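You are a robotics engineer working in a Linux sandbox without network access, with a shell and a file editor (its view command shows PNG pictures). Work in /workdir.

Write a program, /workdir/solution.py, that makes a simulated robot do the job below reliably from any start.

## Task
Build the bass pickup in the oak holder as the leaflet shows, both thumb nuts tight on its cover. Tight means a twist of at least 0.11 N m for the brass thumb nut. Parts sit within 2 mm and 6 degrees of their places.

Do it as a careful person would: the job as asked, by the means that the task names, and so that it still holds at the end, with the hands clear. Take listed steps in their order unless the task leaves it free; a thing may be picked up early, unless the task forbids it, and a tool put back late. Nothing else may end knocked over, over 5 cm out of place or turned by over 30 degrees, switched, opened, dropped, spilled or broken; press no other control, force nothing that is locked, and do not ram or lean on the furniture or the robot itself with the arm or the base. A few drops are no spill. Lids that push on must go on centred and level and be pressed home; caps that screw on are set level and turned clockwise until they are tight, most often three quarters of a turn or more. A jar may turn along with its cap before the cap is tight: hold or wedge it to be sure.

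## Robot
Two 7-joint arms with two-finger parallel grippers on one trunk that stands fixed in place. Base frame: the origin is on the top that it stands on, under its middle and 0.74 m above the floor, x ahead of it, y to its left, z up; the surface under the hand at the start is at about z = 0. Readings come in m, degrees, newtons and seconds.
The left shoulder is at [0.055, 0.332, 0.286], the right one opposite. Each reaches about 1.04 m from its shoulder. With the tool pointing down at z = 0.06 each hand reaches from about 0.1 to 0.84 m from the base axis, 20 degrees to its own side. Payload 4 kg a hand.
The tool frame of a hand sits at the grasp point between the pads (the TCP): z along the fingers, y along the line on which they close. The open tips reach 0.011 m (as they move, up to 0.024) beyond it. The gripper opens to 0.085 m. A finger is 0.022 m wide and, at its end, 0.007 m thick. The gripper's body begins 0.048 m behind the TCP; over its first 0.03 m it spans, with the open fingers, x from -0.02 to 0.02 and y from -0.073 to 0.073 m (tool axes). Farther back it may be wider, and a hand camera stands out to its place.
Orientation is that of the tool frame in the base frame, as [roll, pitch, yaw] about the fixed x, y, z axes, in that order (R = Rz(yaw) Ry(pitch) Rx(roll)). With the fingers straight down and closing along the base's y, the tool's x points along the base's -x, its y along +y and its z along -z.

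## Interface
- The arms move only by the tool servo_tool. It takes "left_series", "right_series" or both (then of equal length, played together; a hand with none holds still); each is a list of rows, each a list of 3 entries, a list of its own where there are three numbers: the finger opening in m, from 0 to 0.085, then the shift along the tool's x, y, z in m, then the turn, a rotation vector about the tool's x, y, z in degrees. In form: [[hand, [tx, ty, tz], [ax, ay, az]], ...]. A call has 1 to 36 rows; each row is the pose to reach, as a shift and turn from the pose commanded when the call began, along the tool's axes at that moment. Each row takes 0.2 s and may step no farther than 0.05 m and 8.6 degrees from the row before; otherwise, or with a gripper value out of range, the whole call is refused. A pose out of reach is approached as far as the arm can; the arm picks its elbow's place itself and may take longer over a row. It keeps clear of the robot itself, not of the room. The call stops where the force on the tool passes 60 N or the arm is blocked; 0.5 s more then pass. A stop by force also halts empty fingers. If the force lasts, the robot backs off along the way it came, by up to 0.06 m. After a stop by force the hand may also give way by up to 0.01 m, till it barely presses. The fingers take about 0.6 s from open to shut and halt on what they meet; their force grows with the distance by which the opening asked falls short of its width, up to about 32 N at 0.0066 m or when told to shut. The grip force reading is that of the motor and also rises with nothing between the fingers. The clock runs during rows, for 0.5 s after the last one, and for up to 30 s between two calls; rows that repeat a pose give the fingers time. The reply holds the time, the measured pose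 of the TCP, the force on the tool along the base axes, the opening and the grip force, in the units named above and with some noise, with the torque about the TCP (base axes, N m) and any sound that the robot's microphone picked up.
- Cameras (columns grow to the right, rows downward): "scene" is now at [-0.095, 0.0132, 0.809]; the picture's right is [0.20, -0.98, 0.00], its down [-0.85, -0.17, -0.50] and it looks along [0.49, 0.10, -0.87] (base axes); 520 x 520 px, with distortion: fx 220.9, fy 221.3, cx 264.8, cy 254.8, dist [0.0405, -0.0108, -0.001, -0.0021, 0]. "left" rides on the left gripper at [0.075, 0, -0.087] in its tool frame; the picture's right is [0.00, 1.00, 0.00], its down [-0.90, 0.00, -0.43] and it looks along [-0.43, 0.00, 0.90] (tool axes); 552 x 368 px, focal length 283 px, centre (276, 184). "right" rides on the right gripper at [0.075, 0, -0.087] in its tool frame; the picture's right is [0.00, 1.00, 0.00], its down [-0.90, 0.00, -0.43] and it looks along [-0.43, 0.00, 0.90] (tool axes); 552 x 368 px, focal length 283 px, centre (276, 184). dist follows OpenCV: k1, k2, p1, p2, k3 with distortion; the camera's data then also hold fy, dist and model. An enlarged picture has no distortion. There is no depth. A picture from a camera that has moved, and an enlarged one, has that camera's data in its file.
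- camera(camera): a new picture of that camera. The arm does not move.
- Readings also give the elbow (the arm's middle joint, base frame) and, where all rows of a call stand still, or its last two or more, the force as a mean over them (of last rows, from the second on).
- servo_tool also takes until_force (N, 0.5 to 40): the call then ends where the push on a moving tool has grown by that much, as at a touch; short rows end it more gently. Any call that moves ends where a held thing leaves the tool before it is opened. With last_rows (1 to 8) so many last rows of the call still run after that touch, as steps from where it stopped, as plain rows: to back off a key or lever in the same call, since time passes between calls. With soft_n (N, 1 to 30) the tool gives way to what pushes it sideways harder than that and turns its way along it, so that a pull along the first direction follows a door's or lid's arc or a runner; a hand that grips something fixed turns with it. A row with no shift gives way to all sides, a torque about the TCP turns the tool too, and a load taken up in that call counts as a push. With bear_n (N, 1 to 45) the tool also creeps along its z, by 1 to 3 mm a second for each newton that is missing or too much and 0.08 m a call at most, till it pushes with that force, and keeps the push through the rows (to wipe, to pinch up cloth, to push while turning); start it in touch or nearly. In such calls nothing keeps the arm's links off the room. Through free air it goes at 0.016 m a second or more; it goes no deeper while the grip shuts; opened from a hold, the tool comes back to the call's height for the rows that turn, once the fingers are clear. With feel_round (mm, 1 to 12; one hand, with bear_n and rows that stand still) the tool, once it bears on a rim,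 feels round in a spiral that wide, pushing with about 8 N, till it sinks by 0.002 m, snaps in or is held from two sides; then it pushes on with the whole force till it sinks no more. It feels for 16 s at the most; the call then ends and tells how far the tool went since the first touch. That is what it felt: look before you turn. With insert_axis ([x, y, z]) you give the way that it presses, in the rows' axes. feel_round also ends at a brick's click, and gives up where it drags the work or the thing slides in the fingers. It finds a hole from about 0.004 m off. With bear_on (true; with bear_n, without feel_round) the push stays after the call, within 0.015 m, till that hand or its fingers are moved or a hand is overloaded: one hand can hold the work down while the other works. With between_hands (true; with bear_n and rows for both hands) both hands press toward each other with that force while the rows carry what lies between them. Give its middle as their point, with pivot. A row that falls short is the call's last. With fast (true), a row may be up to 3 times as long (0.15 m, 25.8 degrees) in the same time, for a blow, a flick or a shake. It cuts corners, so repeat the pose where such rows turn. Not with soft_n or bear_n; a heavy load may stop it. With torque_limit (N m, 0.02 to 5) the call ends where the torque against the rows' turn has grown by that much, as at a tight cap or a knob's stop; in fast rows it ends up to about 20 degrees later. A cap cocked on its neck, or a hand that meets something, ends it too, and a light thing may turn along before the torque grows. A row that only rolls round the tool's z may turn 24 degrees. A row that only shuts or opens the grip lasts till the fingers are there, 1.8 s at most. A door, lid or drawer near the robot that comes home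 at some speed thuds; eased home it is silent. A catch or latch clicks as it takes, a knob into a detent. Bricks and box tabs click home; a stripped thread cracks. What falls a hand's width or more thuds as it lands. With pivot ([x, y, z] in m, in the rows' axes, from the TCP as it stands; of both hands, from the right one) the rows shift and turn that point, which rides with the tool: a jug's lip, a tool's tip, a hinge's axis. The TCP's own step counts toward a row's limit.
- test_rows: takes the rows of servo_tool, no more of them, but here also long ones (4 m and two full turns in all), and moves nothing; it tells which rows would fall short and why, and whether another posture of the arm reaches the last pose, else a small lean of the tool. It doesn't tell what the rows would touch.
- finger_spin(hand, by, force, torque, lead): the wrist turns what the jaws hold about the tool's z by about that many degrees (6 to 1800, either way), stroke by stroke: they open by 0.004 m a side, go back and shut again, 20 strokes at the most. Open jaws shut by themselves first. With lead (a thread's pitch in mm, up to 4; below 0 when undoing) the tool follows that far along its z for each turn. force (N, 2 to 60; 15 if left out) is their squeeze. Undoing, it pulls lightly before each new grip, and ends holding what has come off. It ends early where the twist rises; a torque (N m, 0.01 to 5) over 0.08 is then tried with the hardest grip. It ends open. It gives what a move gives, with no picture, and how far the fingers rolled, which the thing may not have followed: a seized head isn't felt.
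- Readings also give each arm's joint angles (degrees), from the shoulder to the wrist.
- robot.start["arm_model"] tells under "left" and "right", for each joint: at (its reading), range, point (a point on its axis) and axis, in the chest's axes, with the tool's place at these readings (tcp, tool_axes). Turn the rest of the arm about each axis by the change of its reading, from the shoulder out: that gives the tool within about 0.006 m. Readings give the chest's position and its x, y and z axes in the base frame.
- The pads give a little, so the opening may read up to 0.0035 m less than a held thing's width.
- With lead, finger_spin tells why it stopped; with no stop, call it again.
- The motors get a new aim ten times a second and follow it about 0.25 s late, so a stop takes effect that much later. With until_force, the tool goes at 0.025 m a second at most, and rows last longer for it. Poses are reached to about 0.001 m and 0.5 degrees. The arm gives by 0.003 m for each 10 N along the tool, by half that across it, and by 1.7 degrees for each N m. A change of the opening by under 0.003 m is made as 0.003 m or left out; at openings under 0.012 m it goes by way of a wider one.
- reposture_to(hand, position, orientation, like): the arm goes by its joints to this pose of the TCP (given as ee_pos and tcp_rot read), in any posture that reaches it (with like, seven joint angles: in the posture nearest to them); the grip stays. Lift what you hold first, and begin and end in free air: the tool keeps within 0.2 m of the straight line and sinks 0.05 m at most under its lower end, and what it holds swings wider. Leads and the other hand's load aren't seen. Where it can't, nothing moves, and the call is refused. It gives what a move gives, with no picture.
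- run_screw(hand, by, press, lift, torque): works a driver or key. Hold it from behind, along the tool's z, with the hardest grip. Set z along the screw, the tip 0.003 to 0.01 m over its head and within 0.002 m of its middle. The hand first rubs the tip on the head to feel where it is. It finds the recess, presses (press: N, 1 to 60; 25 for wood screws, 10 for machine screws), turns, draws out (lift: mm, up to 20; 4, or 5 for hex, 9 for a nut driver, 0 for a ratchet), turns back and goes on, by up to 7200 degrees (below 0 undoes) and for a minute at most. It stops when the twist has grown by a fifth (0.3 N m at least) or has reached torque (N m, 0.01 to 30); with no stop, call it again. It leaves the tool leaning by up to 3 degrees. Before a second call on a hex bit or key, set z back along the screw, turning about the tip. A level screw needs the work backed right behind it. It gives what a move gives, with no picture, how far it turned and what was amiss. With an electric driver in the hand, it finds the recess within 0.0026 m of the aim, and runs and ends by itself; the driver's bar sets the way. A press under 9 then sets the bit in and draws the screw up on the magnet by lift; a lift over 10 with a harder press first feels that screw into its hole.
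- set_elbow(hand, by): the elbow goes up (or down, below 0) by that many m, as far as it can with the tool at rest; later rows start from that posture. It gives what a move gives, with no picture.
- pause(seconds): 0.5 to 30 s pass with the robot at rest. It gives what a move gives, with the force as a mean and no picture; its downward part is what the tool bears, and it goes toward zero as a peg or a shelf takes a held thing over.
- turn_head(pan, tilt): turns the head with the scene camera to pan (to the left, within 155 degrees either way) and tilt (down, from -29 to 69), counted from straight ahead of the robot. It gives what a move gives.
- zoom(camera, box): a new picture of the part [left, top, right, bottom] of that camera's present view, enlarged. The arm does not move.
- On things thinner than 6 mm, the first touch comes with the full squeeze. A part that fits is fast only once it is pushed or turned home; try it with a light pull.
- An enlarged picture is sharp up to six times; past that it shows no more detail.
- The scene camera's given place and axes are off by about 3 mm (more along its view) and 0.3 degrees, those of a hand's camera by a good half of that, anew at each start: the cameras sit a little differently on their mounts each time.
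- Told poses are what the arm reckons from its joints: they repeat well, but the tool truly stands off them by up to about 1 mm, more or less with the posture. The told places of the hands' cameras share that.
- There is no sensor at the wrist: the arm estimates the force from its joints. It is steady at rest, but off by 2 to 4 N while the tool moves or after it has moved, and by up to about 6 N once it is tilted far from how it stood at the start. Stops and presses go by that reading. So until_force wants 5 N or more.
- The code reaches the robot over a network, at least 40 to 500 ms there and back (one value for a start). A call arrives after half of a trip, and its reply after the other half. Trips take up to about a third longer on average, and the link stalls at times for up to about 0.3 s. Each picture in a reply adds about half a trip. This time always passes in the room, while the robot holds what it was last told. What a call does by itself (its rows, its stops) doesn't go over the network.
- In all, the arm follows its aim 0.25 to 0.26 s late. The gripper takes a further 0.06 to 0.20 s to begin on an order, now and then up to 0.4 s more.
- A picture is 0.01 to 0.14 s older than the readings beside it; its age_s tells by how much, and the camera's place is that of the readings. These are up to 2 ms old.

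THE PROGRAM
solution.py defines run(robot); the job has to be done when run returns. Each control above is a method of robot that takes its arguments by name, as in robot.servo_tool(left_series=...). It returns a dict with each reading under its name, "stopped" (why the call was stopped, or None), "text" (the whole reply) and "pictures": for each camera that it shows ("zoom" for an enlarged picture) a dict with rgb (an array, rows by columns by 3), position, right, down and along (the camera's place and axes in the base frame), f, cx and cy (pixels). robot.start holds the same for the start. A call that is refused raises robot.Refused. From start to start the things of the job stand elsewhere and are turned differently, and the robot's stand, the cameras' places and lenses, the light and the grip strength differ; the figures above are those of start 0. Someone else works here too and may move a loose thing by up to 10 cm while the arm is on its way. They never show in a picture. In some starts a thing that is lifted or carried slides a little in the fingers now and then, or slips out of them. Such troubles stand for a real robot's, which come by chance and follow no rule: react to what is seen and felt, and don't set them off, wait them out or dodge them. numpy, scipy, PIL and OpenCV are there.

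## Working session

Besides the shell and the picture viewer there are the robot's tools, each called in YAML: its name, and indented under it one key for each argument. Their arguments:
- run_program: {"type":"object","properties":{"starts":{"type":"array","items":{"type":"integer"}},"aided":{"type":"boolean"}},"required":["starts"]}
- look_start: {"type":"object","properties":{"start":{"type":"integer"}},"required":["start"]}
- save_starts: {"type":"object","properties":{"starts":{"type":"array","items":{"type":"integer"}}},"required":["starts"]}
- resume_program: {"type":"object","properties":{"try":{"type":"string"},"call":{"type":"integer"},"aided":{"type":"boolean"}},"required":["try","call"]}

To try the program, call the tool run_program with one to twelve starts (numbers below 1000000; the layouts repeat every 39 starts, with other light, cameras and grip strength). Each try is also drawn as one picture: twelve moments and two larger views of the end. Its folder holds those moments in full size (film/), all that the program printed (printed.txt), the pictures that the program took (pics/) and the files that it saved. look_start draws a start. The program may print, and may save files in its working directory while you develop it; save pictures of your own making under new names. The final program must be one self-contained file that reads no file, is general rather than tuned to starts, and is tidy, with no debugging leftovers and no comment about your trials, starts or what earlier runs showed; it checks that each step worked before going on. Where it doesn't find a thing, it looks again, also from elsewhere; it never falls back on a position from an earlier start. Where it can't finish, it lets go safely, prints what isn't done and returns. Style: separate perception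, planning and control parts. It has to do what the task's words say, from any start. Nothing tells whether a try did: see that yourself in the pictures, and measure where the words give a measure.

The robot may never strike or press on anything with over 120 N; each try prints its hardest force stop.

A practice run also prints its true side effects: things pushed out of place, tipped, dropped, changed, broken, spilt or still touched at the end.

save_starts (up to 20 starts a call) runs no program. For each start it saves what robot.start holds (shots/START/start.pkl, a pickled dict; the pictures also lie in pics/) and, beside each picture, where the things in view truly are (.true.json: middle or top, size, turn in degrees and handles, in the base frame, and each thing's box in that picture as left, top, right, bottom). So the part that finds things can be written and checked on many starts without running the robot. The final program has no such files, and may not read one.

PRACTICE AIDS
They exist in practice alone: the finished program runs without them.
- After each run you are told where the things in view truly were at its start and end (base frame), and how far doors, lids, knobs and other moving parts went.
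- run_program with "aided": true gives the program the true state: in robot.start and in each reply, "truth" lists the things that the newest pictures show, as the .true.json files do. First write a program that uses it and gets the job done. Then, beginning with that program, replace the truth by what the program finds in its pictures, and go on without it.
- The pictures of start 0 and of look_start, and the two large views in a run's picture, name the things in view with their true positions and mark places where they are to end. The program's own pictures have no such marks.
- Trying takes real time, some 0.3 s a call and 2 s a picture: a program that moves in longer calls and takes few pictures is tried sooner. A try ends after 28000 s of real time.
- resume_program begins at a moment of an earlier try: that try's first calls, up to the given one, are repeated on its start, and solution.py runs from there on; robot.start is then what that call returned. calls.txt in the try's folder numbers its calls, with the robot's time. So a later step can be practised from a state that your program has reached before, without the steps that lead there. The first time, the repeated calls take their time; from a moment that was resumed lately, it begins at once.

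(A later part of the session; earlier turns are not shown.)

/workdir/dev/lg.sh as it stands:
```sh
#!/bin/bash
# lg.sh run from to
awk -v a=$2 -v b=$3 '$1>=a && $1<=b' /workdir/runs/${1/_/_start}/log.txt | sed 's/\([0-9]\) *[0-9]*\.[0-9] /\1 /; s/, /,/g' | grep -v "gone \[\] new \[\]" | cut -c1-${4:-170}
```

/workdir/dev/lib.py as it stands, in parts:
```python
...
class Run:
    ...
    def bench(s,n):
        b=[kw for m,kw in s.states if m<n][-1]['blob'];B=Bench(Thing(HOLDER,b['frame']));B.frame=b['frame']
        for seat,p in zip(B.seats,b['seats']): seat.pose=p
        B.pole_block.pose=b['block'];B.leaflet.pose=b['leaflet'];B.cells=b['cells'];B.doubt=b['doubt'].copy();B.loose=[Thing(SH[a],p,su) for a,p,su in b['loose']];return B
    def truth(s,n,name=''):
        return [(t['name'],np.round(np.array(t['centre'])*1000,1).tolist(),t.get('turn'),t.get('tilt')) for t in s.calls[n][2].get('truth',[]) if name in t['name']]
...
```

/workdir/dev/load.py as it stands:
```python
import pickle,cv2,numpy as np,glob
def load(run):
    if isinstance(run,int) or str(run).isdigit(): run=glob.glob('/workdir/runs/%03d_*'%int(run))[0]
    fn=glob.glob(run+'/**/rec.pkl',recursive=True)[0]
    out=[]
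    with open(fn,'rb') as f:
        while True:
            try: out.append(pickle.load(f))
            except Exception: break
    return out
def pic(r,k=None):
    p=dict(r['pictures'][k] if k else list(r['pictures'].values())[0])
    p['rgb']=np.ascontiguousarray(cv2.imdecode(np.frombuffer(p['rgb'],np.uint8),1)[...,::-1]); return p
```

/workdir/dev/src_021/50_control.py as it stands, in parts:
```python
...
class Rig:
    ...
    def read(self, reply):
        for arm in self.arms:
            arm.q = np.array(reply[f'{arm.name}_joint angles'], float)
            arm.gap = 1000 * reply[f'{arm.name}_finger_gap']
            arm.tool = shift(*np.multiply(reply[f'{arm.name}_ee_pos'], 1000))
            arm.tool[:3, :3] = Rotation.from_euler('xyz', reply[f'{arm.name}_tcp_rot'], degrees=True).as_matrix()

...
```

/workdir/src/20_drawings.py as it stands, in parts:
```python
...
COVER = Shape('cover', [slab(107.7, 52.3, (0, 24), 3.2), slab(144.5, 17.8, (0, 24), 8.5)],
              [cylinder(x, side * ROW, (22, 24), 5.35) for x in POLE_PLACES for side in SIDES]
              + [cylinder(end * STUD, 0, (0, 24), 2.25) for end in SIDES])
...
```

run_program:
  starts: [7,6,14,15,16,21,22,23,25,26,28,30]
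  aided: true

```text
start 7: the program ran to its end; ended at 1558 s after 531 calls; force stops 0; side effects: none; picture: runs/023_start7/film.png
truly, at the start (base frame, m): pickup base plate middle [0.239, 0.078, 0.019], turned 88.0 degrees; bar magnet middle [0.206, 0.272, 0.003], turned -7.0 degrees; wound coil middle [0.434, 0.356, 0.007], turned 86.0 degrees; bar magnet middle [0.423, 0.147, 0.003], turned -116.0 degrees; wound coil middle [0.167, 0.379, 0.007], turned -51.0 degrees; steel pole middle [0.431, 0.268, 0.01], turned -96.0 degrees; steel pole middle [0.324, 0.546, 0.01], turned 19.0 degrees; steel pole middle [0.36, 0.509, 0.01], turned -124.0 degrees; steel pole middle [0.43, 0.46, 0.01], turned 139.0 degrees; steel pole middle [0.26, 0.212, 0.01], turned 43.0 degrees; steel pole middle [0.365, 0.407, 0.01], turned 148.0 degrees; pickup cover middle [0.359, -0.023, 0.012], turned 173.0 degrees; brass thumb nut middle [0.447, 0.074, 0.006], turned 139.0 degrees; burnt valve middle [0.296, -0.151, 0.063], turned -105.0 degrees; output valve middle [0.242, -0.151, 0.063], turned -62.0 degrees; burnt valve middle [0.296, -0.215, 0.063], turned -55.0 degrees
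truly, at the end (base frame, m): pickup base plate middle [0.334, 0.277, 0.035], turned 90.0 degrees; wound coil middle [0.347, 0.276, 0.035], turned 90.0 degrees; bar magnet middle [0.322, 0.277, 0.024], turned -90.0 degrees; wound coil middle [0.323, 0.276, 0.035], turned 90.0 degrees; steel pole middle [0.323, 0.294, 0.037], turned -79.0 degrees; steel pole middle [0.347, 0.24, 0.037], turned -152.0 degrees; steel pole middle [0.347, 0.312, 0.037], turned -11.0 degrees; steel pole middle [0.323, 0.312, 0.037], turned 34.0 degrees; steel pole middle [0.347, 0.294, 0.037], turned -146.0 degrees; steel pole middle [0.347, 0.276, 0.037], turned 124.0 degrees; steel pole middle [0.323, 0.276, 0.037], turned -23.0 degrees; steel pole middle [0.323, 0.24, 0.037], turned 124.0 degrees; steel pole middle [0.347, 0.258, 0.037], turned 126.0 degrees; pickup cover middle [0.335, 0.276, 0.033], turned -90.0 degrees; brass thumb nut middle [0.335, 0.341, 0.051], turned 141.0 degrees
The pickup is built and both thumb nuts are tight.
setbacks:  (0)
real time 1225 cpu 131

start 6: the program ran to its end; ended at 1289 s after 451 calls; force stops 0; side effects: none; picture: runs/023_start6/film.png
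truly, at the start (base frame, m): pickup base plate middle [0.185, -0.052, 0.019], turned -115.0 degrees; bar magnet middle [0.442, 0.09, 0.003], turned -30.0 degrees; bar magnet middle [0.446, -0.055, 0.003], turned -85.0 degrees; wound coil middle [0.451, 0.204, 0.007], turned -64.0 degrees; steel pole middle [0.3, 0.274, 0.01], turned 113.0 degrees; steel pole middle [0.359, 0.418, 0.01], turned 6.0 degrees; steel pole middle [0.432, 0.355, 0.01], turned 4.0 degrees; steel pole middle [0.272, 0.155, 0.01], turned -173.0 degrees; steel pole middle [0.447, 0.408, 0.01], turned -86.0 degrees; steel pole middle [0.319, 0.347, 0.01], turned 43.0 degrees; steel pole middle [0.394, 0.407, 0.01], turned -26.0 degrees; steel pole middle [0.389, 0.265, 0.01], turned 46.0 degrees; pickup cover middle [0.367, -0.058, 0.012], turned 86.0 degrees; brass thumb nut middle [0.417, 0.321, 0.006], turned 62.0 degrees; brass thumb nut middle [0.176, 0.135, 0.006], turned -60.0 degrees; pole block middle [0.259, 0.392, 0.006], turned -90.0 degrees
truly, at the end (base frame, m): pickup base plate middle [0.334, 0.177, 0.035], turned -90.0 degrees; wound coil middle [0.323, 0.177, 0.035], turned -90.0 degrees; wound coil middle [0.347, 0.177, 0.035], turned -90.0 degrees; steel pole middle [0.323, 0.195, 0.037], turned -120.0 degrees; steel pole middle [0.323, 0.213, 0.037], turned 101.0 degrees; steel pole middle [0.323, 0.14, 0.037], turned -26.0 degrees; steel pole middle [0.347, 0.195, 0.037], turned -32.0 degrees; steel pole middle [0.347, 0.14, 0.037], turned 113.0 degrees; steel pole middle [0.323, 0.159, 0.037], turned -123.0 degrees; steel pole middle [0.347, 0.176, 0.037], turned -5.0 degrees; steel pole middle [0.347, 0.213, 0.037], turned -56.0 degrees; steel pole middle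 [0.323, 0.177, 0.037], turned -123.0 degrees; steel pole middle [0.347, 0.159, 0.037], turned -54.0 degrees; pickup cover middle [0.335, 0.176, 0.033], turned 90.0 degrees; brass thumb nut middle [0.334, 0.241, 0.051], turned -33.0 degrees; brass thumb nut middle [0.335, 0.113, 0.051], turned -94.0 degrees
The pickup is built and both thumb nuts are tight.
setbacks:  (0)
real time 1170 cpu 121

start 14: the program ran to its end; ended at 1301 s after 460 calls; force stops 0; side effects: none; picture: runs/023_start14/film.png
truly, at the start (base frame, m): pickup base plate middle [0.168, -0.116, 0.019], turned -85.0 degrees; bar magnet middle [0.286, -0.105, 0.003], turned -19.0 degrees; wound coil middle [0.439, 0.171, 0.007], turned -91.0 degrees; bar magnet middle [0.384, -0.202, 0.003], turned 30.0 degrees; wound coil middle [0.125, 0.098, 0.007], turned -106.0 degrees; steel pole middle [0.476, 0.211, 0.01], turned -107.0 degrees; steel pole middle [0.402, 0.189, 0.01], turned -31.0 degrees; steel pole middle [0.49, 0.071, 0.01], turned 68.0 degrees; steel pole middle [0.451, 0.345, 0.01], turned 60.0 degrees; pickup cover middle [0.427, -0.051, 0.012], turned 23.0 degrees; brass thumb nut middle [0.404, 0.079, 0.006], turned 128.0 degrees; brass thumb nut middle [0.255, 0.05, 0.006], turned 110.0 degrees; pickup leaflet middle [0.618, 0.077, 0.133], turned -90.0 degrees; pole block middle [0.259, 0.292, 0.006], turned -90.0 degrees; burnt valve middle [0.296, -0.351, 0.063], turned -105.0 degrees; scrap tray middle [0.429, -0.381, 0.015], turned -90.0 degrees
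truly, at the end (base frame, m): pickup base plate middle [0.334, 0.077, 0.035], turned -90.0 degrees; wound coil middle [0.346, 0.076, 0.035], turned -90.0 degrees; wound coil middle [0.322, 0.076, 0.035], turned -90.0 degrees; steel pole middle [0.347, 0.094, 0.037], turned 169.0 degrees; steel pole middle [0.323, 0.058, 0.037], turned -147.0 degrees; steel pole middle [0.347, 0.076, 0.037], turned -34.0 degrees; steel pole middle [0.347, 0.112, 0.037], turned 24.0 degrees; steel pole middle [0.323, 0.094, 0.037], turned -56.0 degrees; steel pole middle [0.323, 0.076, 0.037], turned 132.0 degrees; steel pole middle [0.323, 0.112, 0.037], turned -43.0 degrees; pickup cover middle [0.334, 0.076, 0.033], turned 89.0 degrees; brass thumb nut middle [0.333, 0.013, 0.051], turned 120.0 degrees; brass thumb nut middle [0.334, 0.141, 0.051], turned 149.0 degrees
The pickup is built and both thumb nuts are tight.
setbacks:  (0)
real time 1144 cpu 105

start 15: the program ran to its end; ended at 1522 s after 474 calls; force stops 0; side effects: none; picture: runs/023_start15/film.png
truly, at the start (base frame, m): pickup base plate middle [0.279, -0.239, 0.019], turned -4.0 degrees; bar magnet middle [0.488, -0.262, 0.003], turned 171.0 degrees; wound coil middle [0.364, 0.32, 0.007], turned -96.0 degrees; bar magnet middle [0.446, -0.019, 0.003], turned 143.0 degrees; wound coil middle [0.446, 0.27, 0.007], turned 29.0 degrees; steel pole middle [0.223, 0.059, 0.01], turned 164.0 degrees; steel pole middle [0.394, 0.064, 0.01], turned 173.0 degrees; steel pole middle [0.243, 0.014, 0.01], turned 117.0 degrees; steel pole middle [0.457, 0.363, 0.01], turned 103.0 degrees; steel pole middle [0.397, 0.192, 0.01], turned -161.0 degrees; steel pole middle [0.219, 0.404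, 0.01], turned -27.0 degrees; steel pole middle [0.48, 0.138, 0.01], turned -147.0 degrees; steel pole middle [0.465, 0.046, 0.01], turned -35.0 degrees; pickup cover middle [0.326, -0.121, 0.012], turned -167.0 degrees; brass thumb nut middle [0.182, 0.311, 0.006], turned -97.0 degrees; brass thumb nut middle [0.19, 0.104, 0.006], turned -91.0 degrees
truly, at the end (base frame, m): pickup base plate middle [0.334, 0.077, 0.035], turned 90.0 degrees; wound coil middle [0.322, 0.078, 0.035], turned -91.0 degrees; bar magnet middle [0.346, 0.077, 0.024], turned 89.0 degrees; wound coil middle [0.346, 0.077, 0.035], turned -90.0 degrees; steel pole middle [0.322, 0.096, 0.037], turned -102.0 degrees; steel pole middle [0.346, 0.077, 0.037], turned 175.0 degrees; steel pole middle [0.346, 0.041, 0.037], turned -110.0 degrees; steel pole middle [0.346, 0.059, 0.037], turned 126.0 degrees; steel pole middle [0.322, 0.077, 0.037], turned 79.0 degrees; steel pole middle [0.346, 0.095, 0.037], turned 168.0 degrees; steel pole middle [0.322, 0.113, 0.037], turned -125.0 degrees; steel pole middle [0.322, 0.042, 0.037], turned -170.0 degrees; steel pole middle [0.346, 0.113, 0.037], turned -57.0 degrees; pickup cover middle [0.335, 0.077, 0.033], turned -91.0 degrees; brass thumb nut middle [0.334, 0.141, 0.051], turned -82.0 degrees; brass thumb nut middle [0.333, 0.013, 0.051], turned 57.0 degrees
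The pickup is built and both thumb nuts are tight.
setbacks: 290 right arm was stopped on its way; 290 pole has slipped out of fingers (2)
real time 1317 cpu 126

start 16: the program ran to its end; ended at 1280 s after 496 calls; force stops 0; side effects: none; picture: runs/023_start16/film.png
truly, at the start (base frame, m): pickup base plate middle [0.145, -0.14, 0.019], turned -139.0 degrees; bar magnet middle [0.199, 0.136, 0.003], turned 19.0 degrees; wound coil middle [0.465, -0.051, 0.007], turned -64.0 degrees; bar magnet middle [0.395, 0.013, 0.003], turned -103.0 degrees; wound coil middle [0.448, 0.256, 0.007], turned -107.0 degrees; steel pole middle [0.275, 0.19, 0.01], turned 104.0 degrees; steel pole middle [0.399, 0.12, 0.01], turned -169.0 degrees; steel pole middle [0.324, 0.344, 0.01], turned 146.0 degrees; steel pole middle [0.354, 0.261, 0.01], turned 122.0 degrees; steel pole middle [0.418, 0.175, 0.01], turned 162.0 degrees; steel pole middle [0.376, 0.202, 0.01], turned 105.0 degrees; steel pole middle [0.496, 0.332, 0.01], turned 72.0 degrees; steel pole middle [0.252, 0.068, 0.01], turned -5.0 degrees; pickup cover middle [0.338, -0.147, 0.012], turned 92.0 degrees; brass thumb nut middle [0.368, 0.346, 0.006], turned 52.0 degrees; brass thumb nut middle [0.27, -0.065, 0.006], turned -29.0 degrees
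truly, at the end (base frame, m): pickup base plate middle [0.334, 0.077, 0.035], turned -90.0 degrees; wound coil middle [0.322, 0.077, 0.035], turned -90.0 degrees; bar magnet middle [0.322, 0.077, 0.024], turned -90.0 degrees; wound coil middle [0.346, 0.077, 0.035], turned -90.0 degrees; steel pole middle [0.346, 0.077, 0.037], turned 88.0 degrees; steel pole middle [0.346, 0.041, 0.037], turned -101.0 degrees; steel pole middle [0.322, 0.095, 0.037], turned 124.0 degrees; steel pole middle [0.322, 0.041, 0.037], turned 88.0 degrees; steel pole middle [0.322, 0.059, 0.037], turned 124.0 degrees; steel pole middle [0.346, 0.095, 0.037], turned 169.0 degrees; steel pole middle [0.346, 0.113, 0.037], turned 102.0 degrees; steel pole middle [0.322, 0.077, 0.037], turned -33.0 degrees; steel pole middle [0.322, 0.113, 0.037], turned 79.0 degrees; pickup cover middle [0.334, 0.076, 0.033], turned 90.0 degrees; brass thumb nut middle [0.334, 0.141, 0.051], turned 18.0 degrees
The pickup is built and both thumb nuts are tight.
setbacks: 97 fingers did not get hold of coil (1)
real time 1152 cpu 106

start 21: the program ran to its end; ended at 1500 s after 475 calls; force stops 0; side effects: none; picture: runs/023_start21/film.png
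truly, at the start (base frame, m): pickup base plate middle [0.117, -0.1, 0.019], turned -160.0 degrees; bar magnet middle [0.424, 0.017, 0.003], turned -179.0 degrees; wound coil middle [0.489, 0.381, 0.007], turned -13.0 degrees; bar magnet middle [0.457, -0.059, 0.003], turned 162.0 degrees; wound coil middle [0.463, 0.125, 0.007], turned -72.0 degrees; steel pole middle [0.432, 0.213, 0.01], turned -106.0 degrees; steel pole middle [0.349, 0.219, 0.01], turned 48.0 degrees; steel pole middle [0.269, 0.041, 0.01], turned -25.0 degrees; steel pole middle [0.353, 0.381, 0.01], turned -57.0 degrees; steel pole middle [0.28, 0.073, 0.01], turned -84.0 degrees; steel pole middle [0.414, -0.106, 0.01], turned -89.0 degrees; pickup cover middle [0.305, -0.093, 0.012], turned -166.0 degrees; pole block middle [0.259, 0.292, 0.006], turned -90.0 degrees; pickup leaflet middle [0.618, 0.077, 0.133], turned -90.0 degrees; burnt valve middle [0.296, -0.351, 0.063], turned -105.0 degrees; output valve middle [0.242, -0.351, 0.063], turned -62.0 degrees
truly, at the end (base frame, m): pickup base plate middle [0.334, 0.077, 0.035], turned -90.0 degrees; bar magnet middle [0.347, 0.077, 0.024], turned -90.0 degrees; wound coil middle [0.323, 0.078, 0.035], turned -90.0 degrees; wound coil middle [0.346, 0.077, 0.035], turned -90.0 degrees; steel pole middle [0.346, 0.114, 0.037], turned -124.0 degrees; steel pole middle [0.323, 0.078, 0.037], turned 123.0 degrees; steel pole middle [0.346, 0.096, 0.037], turned 12.0 degrees; steel pole middle [0.347, 0.06, 0.037], turned 34.0 degrees; steel pole middle [0.322, 0.114, 0.037], turned 147.0 degrees; steel pole middle [0.347, 0.042, 0.037], turned 11.0 degrees; steel pole middle [0.323, 0.096, 0.037], turned 169.0 degrees; steel pole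 middle [0.346, 0.078, 0.037], turned -32.0 degrees; steel pole middle [0.323, 0.06, 0.037], turned -56.0 degrees; pickup cover middle [0.335, 0.077, 0.033], turned -90.0 degrees; brass thumb nut middle [0.334, 0.013, 0.051], turned -9.0 degrees; brass thumb nut middle [0.334, 0.141, 0.051], turned -22.0 degrees
The pickup is built and both thumb nuts are tight.
setbacks:  (0)
real time 1253 cpu 125

start 22: the program ran to its end; ended at 1260 s after 435 calls; force stops 0; side effects: none; picture: runs/023_start22/film.png
truly, at the start (base frame, m): pickup base plate middle [0.141, -0.108, 0.019], turned 78.0 degrees; bar magnet middle [0.251, -0.024, 0.003], turned 108.0 degrees; wound coil middle [0.381, 0.297, 0.007], turned 89.0 degrees; bar magnet middle [0.466, 0.074, 0.003], turned 132.0 degrees; wound coil middle [0.208, 0.097, 0.007], turned -115.0 degrees; steel pole middle [0.322, 0.357, 0.01], turned -177.0 degrees; steel pole middle [0.265, 0.086, 0.01], turned -161.0 degrees; steel pole middle [0.443, 0.178, 0.01], turned 141.0 degrees; steel pole middle [0.475, 0.148, 0.01], turned -174.0 degrees; steel pole middle [0.382, 0.396, 0.01], turned 174.0 degrees; steel pole middle [0.403, 0.1, 0.01], turned -102.0 degrees; steel pole middle [0.445, 0.348, 0.01], turned -111.0 degrees; steel pole middle [0.418, 0.064, 0.01], turned 164.0 degrees; steel pole middle [0.266, 0.148, 0.01], turned -172.0 degrees; pickup cover middle [0.408, -0.221, 0.012], turned -6.0 degrees; brass thumb nut middle [0.426, 0.232, 0.006], turned -82.0 degrees
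truly, at the end (base frame, m): pickup base plate middle [0.334, 0.077, 0.035], turned 90.0 degrees; bar magnet middle [0.346, 0.076, 0.024], turned 91.0 degrees; wound coil middle [0.323, 0.076, 0.035], turned 90.0 degrees; bar magnet middle [0.322, 0.076, 0.024], turned 91.0 degrees; wound coil middle [0.346, 0.077, 0.035], turned -89.0 degrees; steel pole middle [0.322, 0.094, 0.037], turned -170.0 degrees; steel pole middle [0.347, 0.04, 0.037], turned -78.0 degrees; steel pole middle [0.346, 0.112, 0.037], turned 123.0 degrees; steel pole middle [0.323, 0.04, 0.037], turned -123.0 degrees; steel pole middle [0.322, 0.112, 0.037], turned 147.0 degrees; steel pole middle [0.323, 0.076, 0.037], turned 125.0 degrees; steel pole middle [0.347, 0.058, 0.037], turned -122.0 degrees; steel pole middle [0.323, 0.058, 0.037], turned -121.0 degrees; steel pole middle [0.346, 0.076, 0.037], turned 147.0 degrees; steel pole middle [0.346, 0.094, 0.037], turned 147.0 degrees; pickup cover middle [0.335, 0.076, 0.033], turned 90.0 degrees
The pickup is built and both thumb nuts are tight.
setbacks:  (0)
real time 1170 cpu 108

start 23: the program ran to its end; ended at 1314 s after 476 calls; force stops 0; side effects: none; picture: runs/023_start23/film.png
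truly, at the start (base frame, m): pickup base plate middle [0.038, 0.183, 0.019], turned -166.0 degrees; bar magnet middle [0.285, 0.073, 0.003], turned -169.0 degrees; wound coil middle [0.224, 0.308, 0.007], turned -139.0 degrees; bar magnet middle [0.391, 0.114, 0.003], turned -79.0 degrees; wound coil middle [0.462, 0.207, 0.007], turned 76.0 degrees; steel pole middle [0.417, 0.239, 0.01], turned 83.0 degrees; steel pole middle [0.414, 0.342, 0.01], turned -94.0 degrees; steel pole middle [0.477, 0.553, 0.01], turned 133.0 degrees; steel pole middle [0.474, 0.511, 0.01], turned -177.0 degrees; steel pole middle [0.415, 0.39, 0.01], turned 51.0 degrees; steel pole middle [0.428, 0.602, 0.01], turned -65.0 degrees; steel pole middle [0.39, 0.546, 0.01], turned 123.0 degrees; pickup cover middle [0.51, -0.032, 0.012], turned 6.0 degrees; brass thumb nut middle [0.351, 0.497, 0.006], turned 167.0 degrees; burnt valve middle [0.296, -0.151, 0.063], turned -105.0 degrees; output valve middle [0.242, -0.151, 0.063], turned -62.0 degrees
truly, at the end (base frame, m): pickup base plate middle [0.334, 0.277, 0.035], turned 90.0 degrees; wound coil middle [0.346, 0.277, 0.035], turned -90.0 degrees; wound coil middle [0.322, 0.277, 0.035], turned 90.0 degrees; steel pole middle [0.346, 0.24, 0.037], turned 23.0 degrees; steel pole middle [0.346, 0.277, 0.037], turned -147.0 degrees; steel pole middle [0.322, 0.258, 0.037], turned 123.0 degrees; steel pole middle [0.346, 0.312, 0.037], turned 169.0 degrees; steel pole middle [0.322, 0.277, 0.037], turned -21.0 degrees; steel pole middle [0.346, 0.295, 0.037], turned 34.0 degrees; steel pole middle [0.322, 0.294, 0.037], turned -79.0 degrees; steel pole middle [0.322, 0.24, 0.037], turned 100.0 degrees; steel pole middle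 [0.322, 0.313, 0.037], turned -146.0 degrees; pickup cover middle [0.334, 0.277, 0.033], turned 89.0 degrees; brass thumb nut middle [0.333, 0.213, 0.051], turned 11.0 degrees; brass thumb nut middle [0.334, 0.341, 0.051], turned -133.0 degrees
The pickup is built and both thumb nuts are tight.
setbacks:  (0)
real time 1145 cpu 114

start 25: the program ran to its end; ended at 1390 s after 492 calls; force stops 0; side effects: none; picture: runs/023_start25/film.png
truly, at the start (base frame, m): pickup base plate middle [0.263, -0.105, 0.019], turned -87.0 degrees; bar magnet middle [0.217, 0.143, 0.003], turned 135.0 degrees; wound coil middle [0.453, 0.012, 0.007], turned -143.0 degrees; bar magnet middle [0.126, -0.116, 0.003], turned 91.0 degrees; wound coil middle [0.105, 0.219, 0.007], turned 116.0 degrees; steel pole middle [0.33, 0.222, 0.01], turned 108.0 degrees; steel pole middle [0.217, 0.07, 0.01], turned -101.0 degrees; steel pole middle [0.325, -0.028, 0.013], turned 135.0 degrees; steel pole middle [0.397, 0.246, 0.01], turned 136.0 degrees; steel pole middle [0.419, 0.365, 0.01], turned -37.0 degrees; steel pole middle [0.195, 0.407, 0.01], turned -3.0 degrees; steel pole middle [0.162, 0.307, 0.01], turned -94.0 degrees; steel pole middle [0.423, 0.109, 0.01], turned -10.0 degrees; pickup cover middle [0.417, -0.162, 0.012], turned 36.0 degrees; brass thumb nut middle [0.36, 0.245, 0.006], turned -97.0 degrees; brass thumb nut middle [0.447, 0.151, 0.006], turned -91.0 degrees
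truly, at the end (base frame, m): pickup base plate middle [0.334, 0.077, 0.035], turned -90.0 degrees; bar magnet middle [0.346, 0.077, 0.024], turned 90.0 degrees; wound coil middle [0.346, 0.077, 0.035], turned -90.0 degrees; wound coil middle [0.322, 0.077, 0.035], turned 89.0 degrees; steel pole middle [0.346, 0.077, 0.037], turned 102.0 degrees; steel pole middle [0.322, 0.041, 0.037], turned -70.0 degrees; steel pole middle [0.346, 0.059, 0.037], turned -122.0 degrees; steel pole middle [0.322, 0.113, 0.037], turned 131.0 degrees; steel pole middle [0.346, 0.113, 0.037], turned 100.0 degrees; steel pole middle [0.346, 0.095, 0.037], turned 137.0 degrees; steel pole middle [0.322, 0.059, 0.037], turned -79.0 degrees; steel pole middle [0.322, 0.095, 0.037], turned -12.0 degrees; steel pole middle [0.322, 0.077, 0.037], turned 171.0 degrees; steel pole middle [0.346, 0.041, 0.037], turned 60.0 degrees; pickup cover middle [0.334, 0.077, 0.033], turned 90.0 degrees; brass thumb nut middle [0.334, 0.141, 0.051], turned -87.0 degrees
The pickup is built and both thumb nuts are tight.
setbacks: 311 no pole is to be found (1)
real time 1214 cpu 126

start 26: the program ran to its end; ended at 1497 s after 499 calls; force stops 0; side effects: none; picture: runs/023_start26/film.png
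truly, at the start (base frame, m): pickup base plate middle [0.23, -0.014, 0.019], turned 85.0 degrees; bar magnet middle [0.196, 0.139, 0.003], turned 22.0 degrees; bar magnet middle [0.391, 0.4, 0.003], turned 144.0 degrees; wound coil middle [0.437, 0.202, 0.007], turned -158.0 degrees; steel pole middle [0.427, 0.5, 0.01], turned 90.0 degrees; steel pole middle [0.353, 0.149, 0.01], turned -17.0 degrees; steel pole middle [0.341, 0.457, 0.01], turned 46.0 degrees; steel pole middle [0.334, 0.538, 0.01], turned -56.0 degrees; steel pole middle [0.47, 0.391, 0.01], turned -42.0 degrees; steel pole middle [0.306, 0.596, 0.01], turned 7.0 degrees; pickup cover middle [0.35, 0.026, 0.012], turned -108.0 degrees; burnt valve middle [0.296, -0.151, 0.063], turned -105.0 degrees; output valve middle [0.242, -0.151, 0.063], turned -62.0 degrees; pole block middle [0.259, 0.492, 0.006], turned -90.0 degrees; burnt valve middle [0.296, -0.215, 0.063], turned -55.0 degrees; output valve middle [0.242, -0.215, 0.063], turned -122.0 degrees
truly, at the end (base frame, m): pickup base plate middle [0.334, 0.277, 0.035], turned 90.0 degrees; wound coil middle [0.322, 0.277, 0.035], turned -90.0 degrees; bar magnet middle [0.322, 0.277, 0.024], turned 90.0 degrees; wound coil middle [0.346, 0.277, 0.035], turned -90.0 degrees; steel pole middle [0.323, 0.259, 0.037], turned 169.0 degrees; steel pole middle [0.347, 0.295, 0.037], turned 78.0 degrees; steel pole middle [0.346, 0.241, 0.037], turned -79.0 degrees; steel pole middle [0.323, 0.277, 0.037], turned -79.0 degrees; steel pole middle [0.347, 0.277, 0.037], turned 11.0 degrees; steel pole middle [0.347, 0.313, 0.037], turned -78.0 degrees; steel pole middle [0.323, 0.313, 0.037], turned -40.0 degrees; steel pole middle [0.347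, 0.259, 0.037], turned 10.0 degrees; steel pole middle [0.323, 0.295, 0.037], turned -26.0 degrees; steel pole middle [0.322, 0.241, 0.037], turned 92.0 degrees; pickup cover middle [0.334, 0.276, 0.033], turned -90.0 degrees; brass thumb nut middle [0.334, 0.341, 0.051], turned -118.0 degrees
The pickup is built and both thumb nuts are tight.
setbacks: 70 magnet has slipped out of fingers; 79 magnet has slipped out of fingers; 138 coil has slipped out of fingers (3)
real time 1300 cpu 140

start 28: the program ran to its end; ended at 1272 s after 444 calls; force stops 0; side effects: none; picture: runs/023_start28/film.png
truly, at the start (base frame, m): pickup base plate middle [0.191, -0.21, 0.019], turned 173.0 degrees; bar magnet middle [0.455, 0.019, 0.003], turned 134.0 degrees; wound coil middle [0.373, 0.274, 0.007], turned 4.0 degrees; bar magnet middle [0.431, -0.069, 0.003], turned 147.0 degrees; wound coil middle [0.443, 0.368, 0.007], turned -180.0 degrees; steel pole middle [0.414, 0.078, 0.01], turned 53.0 degrees; steel pole middle [0.524, 0.338, 0.01], turned 91.0 degrees; steel pole middle [0.263, 0.017, 0.01], turned -15.0 degrees; steel pole middle [0.422, 0.325, 0.01], turned 109.0 degrees; steel pole middle [0.462, 0.232, 0.01], turned -38.0 degrees; steel pole middle [0.48, 0.082, 0.01], turned -121.0 degrees; steel pole middle [0.396, 0.205, 0.01], turned -137.0 degrees; pickup cover middle [0.339, -0.137, 0.012], turned -84.0 degrees; brass thumb nut middle [0.413, -0.175, 0.006], turned 10.0 degrees; pickup leaflet middle [0.619, 0.065, 0.133], turned -90.0 degrees; pole block middle [0.259, 0.292, 0.006], turned -90.0 degrees
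truly, at the end (base frame, m): pickup base plate middle [0.334, 0.078, 0.035], turned -90.0 degrees; bar magnet middle [0.347, 0.077, 0.024], turned 90.0 degrees; wound coil middle [0.347, 0.077, 0.035], turned -90.0 degrees; bar magnet middle [0.323, 0.077, 0.024], turned 90.0 degrees; wound coil middle [0.323, 0.078, 0.035], turned 90.0 degrees; steel pole middle [0.347, 0.042, 0.037], turned 114.0 degrees; steel pole middle [0.347, 0.077, 0.037], turned -11.0 degrees; steel pole middle [0.323, 0.078, 0.037], turned 98.0 degrees; steel pole middle [0.347, 0.06, 0.037], turned -1.0 degrees; steel pole middle [0.323, 0.06, 0.037], turned 79.0 degrees; steel pole middle [0.323, 0.042, 0.037], turned -72.0 degrees; steel pole middle [0.346, 0.113, 0.037], turned -146.0 degrees; steel pole middle [0.323, 0.096, 0.037], turned -34.0 degrees; steel pole middle [0.323, 0.114, 0.037], turned 159.0 degrees; steel pole middle [0.347, 0.095, 0.037], turned -169.0 degrees; pickup cover middle [0.335, 0.077, 0.033], turned -90.0 degrees
The pickup is built and both thumb nuts are tight.
setbacks:  (0)
real time 1156 cpu 114

start 30: the program ran to its end; ended at 1155 s after 508 calls; force stops 0; side effects: none; picture: runs/023_start30/film.png
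truly, at the start (base frame, m): pickup base plate middle [0.306, -0.128, 0.019], turned -106.0 degrees; bar magnet middle [0.241, 0.038, 0.003], turned 79.0 degrees; wound coil middle [0.437, 0.356, 0.007], turned -8.0 degrees; bar magnet middle [0.45, 0.044, 0.003], turned -175.0 degrees; wound coil middle [0.438, 0.245, 0.007], turned -113.0 degrees; steel pole middle [0.467, 0.001, 0.01], turned 150.0 degrees; steel pole middle [0.494, 0.197, 0.01], turned -13.0 degrees; steel pole middle [0.335, 0.246, 0.01], turned -108.0 degrees; steel pole middle [0.336, 0.321, 0.01], turned 114.0 degrees; steel pole middle [0.387, -0.053, 0.01], turned 51.0 degrees; steel pole middle [0.486, 0.099, 0.01], turned 14.0 degrees; pickup cover middle [0.455, -0.184, 0.012], turned 81.0 degrees; brass thumb nut middle [0.475, 0.156, 0.006], turned 53.0 degrees; pickup leaflet middle [0.618, 0.077, 0.133], turned -90.0 degrees; pole block middle [0.259, 0.292, 0.006], turned -90.0 degrees; burnt valve middle [0.296, -0.351, 0.063], turned -105.0 degrees
truly, at the end (base frame, m): pickup base plate middle [0.334, 0.077, 0.035], turned -90.0 degrees; bar magnet middle [0.323, 0.077, 0.024], turned -90.0 degrees; wound coil middle [0.323, 0.077, 0.035], turned -90.0 degrees; bar magnet middle [0.347, 0.077, 0.024], turned 90.0 degrees; wound coil middle [0.346, 0.077, 0.035], turned -91.0 degrees; steel pole middle [0.323, 0.076, 0.037], turned -156.0 degrees; steel pole middle [0.346, 0.059, 0.037], turned 134.0 degrees; steel pole middle [0.347, 0.113, 0.037], turned 49.0 degrees; steel pole middle [0.322, 0.112, 0.037], turned -99.0 degrees; steel pole middle [0.323, 0.058, 0.037], turned -148.0 degrees; steel pole middle [0.323, 0.094, 0.037], turned -10.0 degrees; steel pole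 middle [0.323, 0.04, 0.037], turned 102.0 degrees; steel pole middle [0.347, 0.077, 0.037], turned -10.0 degrees; steel pole middle [0.346, 0.041, 0.037], turned 123.0 degrees; steel pole middle [0.347, 0.095, 0.037], turned 56.0 degrees; pickup cover middle [0.378, 0.007, 0.022], turned 69.0 degrees
Giving up: the cover could not be put in: the fingers did not get hold of the cover.
Not done: cover, right thumb nut, left thumb nut.
setbacks: 48 fingers did not get hold of magnet; 203 pole has slipped out of fingers; 350 right arm was stopped on its way (16)
real time 951 cpu 176
```

```bash
cd /workdir; export OMP_NUM_THREADS=1 OPENBLAS_NUM_THREADS=1; dev/lg.sh 023_30 340 400 190 | grep -v "register\|attempt" | head -44; cat dev/seen.py; python3 - <<'E'
exec(open('/workdir/dev/lib.py').read())
R=Run('023_30');print([n for n,c in R.calls.items() if c[0]=='zoom' and 350<n<400]);print([(n,R.truth(n,'cover')) for n,c in R.calls.items() if c[0]=='zoom' and 350<n<400][::3])
E
```

```text
 343 inspect True [-0.0,0.1,0.1,-0.1,-0.1,-0.0] s0.81
 343 remeasure near pole 5 off=[-0.1,0.1,0.0,-0.0,-0.0,-0.0]
 343 fetching [cover@[455.4,-183.9,12.2] h81 up1.00 s0.79,Move(right [455.4,-183.9,29.6] tilt0 yaw81 gap68 c1.5)]
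 345 fetching [cover@[455.5,-183.7,12.2] h81 up1.00 s0.76,Move(right [455.5,-183.7,29.6] tilt0 yaw81 gap68 c0.9)]
 347 lower -0.0 err [-0.5 -0.1] z 29.6
 350 !! SETBACK cover the right arm was stopped on its way
 350 !! SETBACK cover the cover has slipped out of the fingers
 353 inspect False [0.6,0.1,-0.6,2.5,0.6,-0.2] s0.20
 355 inspect False [-0.6,1.3,1.1,-0.9,2.0,-0.9] s0.20
 357 look_at [[376.8,23.4,20.0],210] -> view
 357 observe gone [] new ['cover@[378.2,3.1,22.2] h70 up0.91 s0.65']
 357 fetching [cover@[378.2,3.1,22.2] h70 up0.91 s0.65,Move(left [362.9,-39.9,34.3] tilt-42 yaw-110 gap68 c18.1)]
 362 fetching [cover@[378.2,3.1,22.2] h70 up0.91 s0.65,Move(left [362.9,-39.9,34.3] tilt-42 yaw-110 gap68 c16.7)]
 364 lower 0.4 err [-0.1  0.1] z 34.7
 366 !! SETBACK cover the fingers did not get hold of the cover
 370 look_at [[378.2,3.1,22.2],210] -> view
 370 observe gone [] new ['cover@[377.9,2.5,22.0] h70 up0.92 s0.68']
 370 fetching [cover@[377.9,2.5,22.0] h70 up0.92 s0.68,Move(left [362.2,-40.3,34.0] tilt-42 yaw-110 gap68 c19.0)]
 372 fetching [cover@[377.9,2.5,22.0] h70 up0.92 s0.68,Move(left [362.2,-40.3,34.0] tilt-42 yaw-110 gap68 c18.2)]
 374 lower -0.2 err [ 0.1 -0.3] z 33.8
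 376 !! SETBACK cover the fingers did not get hold of the cover
 380 look_at [[377.9,2.5,22.0],210] -> view
 380 observe gone [] new ['cover@[378.1,2.4,22.3] h70 up0.91 s0.68']
 380 fetching [cover@[378.1,2.4,22.3] h70 up0.91 s0.68,Move(left [363.6,-37.3,36.9] tilt30 yaw70 gap68 c18.6)]
 383 fetching [cover@[377.5,1.7,21.5] h70 up0.91 s0.66,Move(left [361.9,-41.2,33.8] tilt42 yaw70 gap68 c17.8)]
 385 fetching [cover@[377.7,1.7,21.6] h70 up0.91 s0.64,Move(left [363.4,-38.0,36.4] tilt30 yaw70 gap68 c16.8)]
 387 lower -0.1 err [-0.5 -0.3] z 33.7
 389 !! SETBACK cover the fingers did not get hold of the cover
 393 look_at [[377.7,1.7,21.6],210] -> view
 393 observe gone [] new ['cover@[377.8,2.2,22.1] h70 up0.91 s0.70']
 393 fetching [cover@[377.8,2.2,22.1] h70 up0.91 s0.70,Move(left [362.2,-40.7,34.4] tilt-42 yaw-110 gap68 c18.5)]
 395 fetching [cover@[377.8,2.2,22.1] h70 up0.91 s0.70,Move(left [362.2,-40.7,34.4] tilt-42 yaw-110 gap68 c16.6)]
 397 lower -0.0 err [ 0.3 -0.3] z 34.4
 399 !! SETBACK cover the fingers did not get hold of the cover
exec(open('/workdir/dev/lib.py').read())
# seen.py scale run:call,call ...  : replays observe on those pictures and draws the loose things afterwards, truth in red
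ims=[];k=float(sys.argv[1])
for a in sys.argv[2:]:
    r,ns=a.split(':');R=Run(r)
    for n in map(int,ns.split(',')):
        B=R.bench(max(n,R.states[0][0]+1));v=R.view(n);m=v.usable.copy();b4=list(B.loose);B.observe(v);v.usable=m
        im=draw(v,[t for t in B.loose if v.shows(t.middle[None])[0]],k=k,gain=.6);cv2.putText(im,f'{r}:{n}',(5,15),0,.5,(255,0,0),1);ims.append(im)
        for t in R.calls[n][2].get('truth',[]): cv2.circle(im,tuple((v.project(np.array(t['centre'])*1000)*k).clip(-999,9999).astype(int).tolist()),3,(255,0,0),-1)
        print(r,n,'gone',[(t.shape.name,t.middle.round().tolist()) for t in b4 if t not in B.loose],'new',[(t.shape.name,t.middle.round().tolist(),round(t.lean),round(t.support,2)) for t in B.loose if t not in b4])
sheet('pics/s0.png',ims,3 if k<1.3 else 2)
[353, 355, 357, 362, 370, 372, 380, 383, 385, 393, 395]
[(353, [('pickup cover', [379.0, 2.0, 22.0], None, 24)]), (362, [('pickup cover', [379.0, 2.0, 22.0], None, 24)]), (380, [('pickup cover', [378.0, 3.0, 22.0], None, 24)]), (393, [('pickup cover', [379.0, 3.0, 22.0], None, 24)])]
```

```bash
cd /workdir; export OMP_NUM_THREADS=1 OPENBLAS_NUM_THREADS=1; python3 dev/seen.py 1 023_30:353,357,362; python3 - <<'E'
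exec(open('/workdir/dev/lib.py').read())
R=Run('023_30');print([(n,R.calls[n][2]['left_finger_gap']) for n in (364,365,366,374,375,387,388,397,398) if 'left_finger_gap' in R.calls[n][2]])
B=R.bench(372);c=[t for t in B.loose if t.shape is COVER][0];print(c.pose,c.bottom)
E
```

```text
023_30 353 gone [] new [('cover', [378.0, 3.0, 22.0], 24, np.float64(0.67))]
023_30 357 gone [] new [('cover', [378.0, 3.0, 22.0], 24, np.float64(0.63))]
023_30 362 gone [] new []
[(364, 0.0693), (365, 0.0575), (366, 0.068), (374, 0.068), (375, 0.0575), (387, 0.068), (388, 0.0575), (397, 0.068), (398, 0.0575)]
[[  0.3  -0.9   0.4 373.4]
 [  0.9   0.3  -0.1   4.3]
 [  0.    0.4   0.9  11. ]
 [  0.    0.    0.    1. ]] 0.10832967080193256
```

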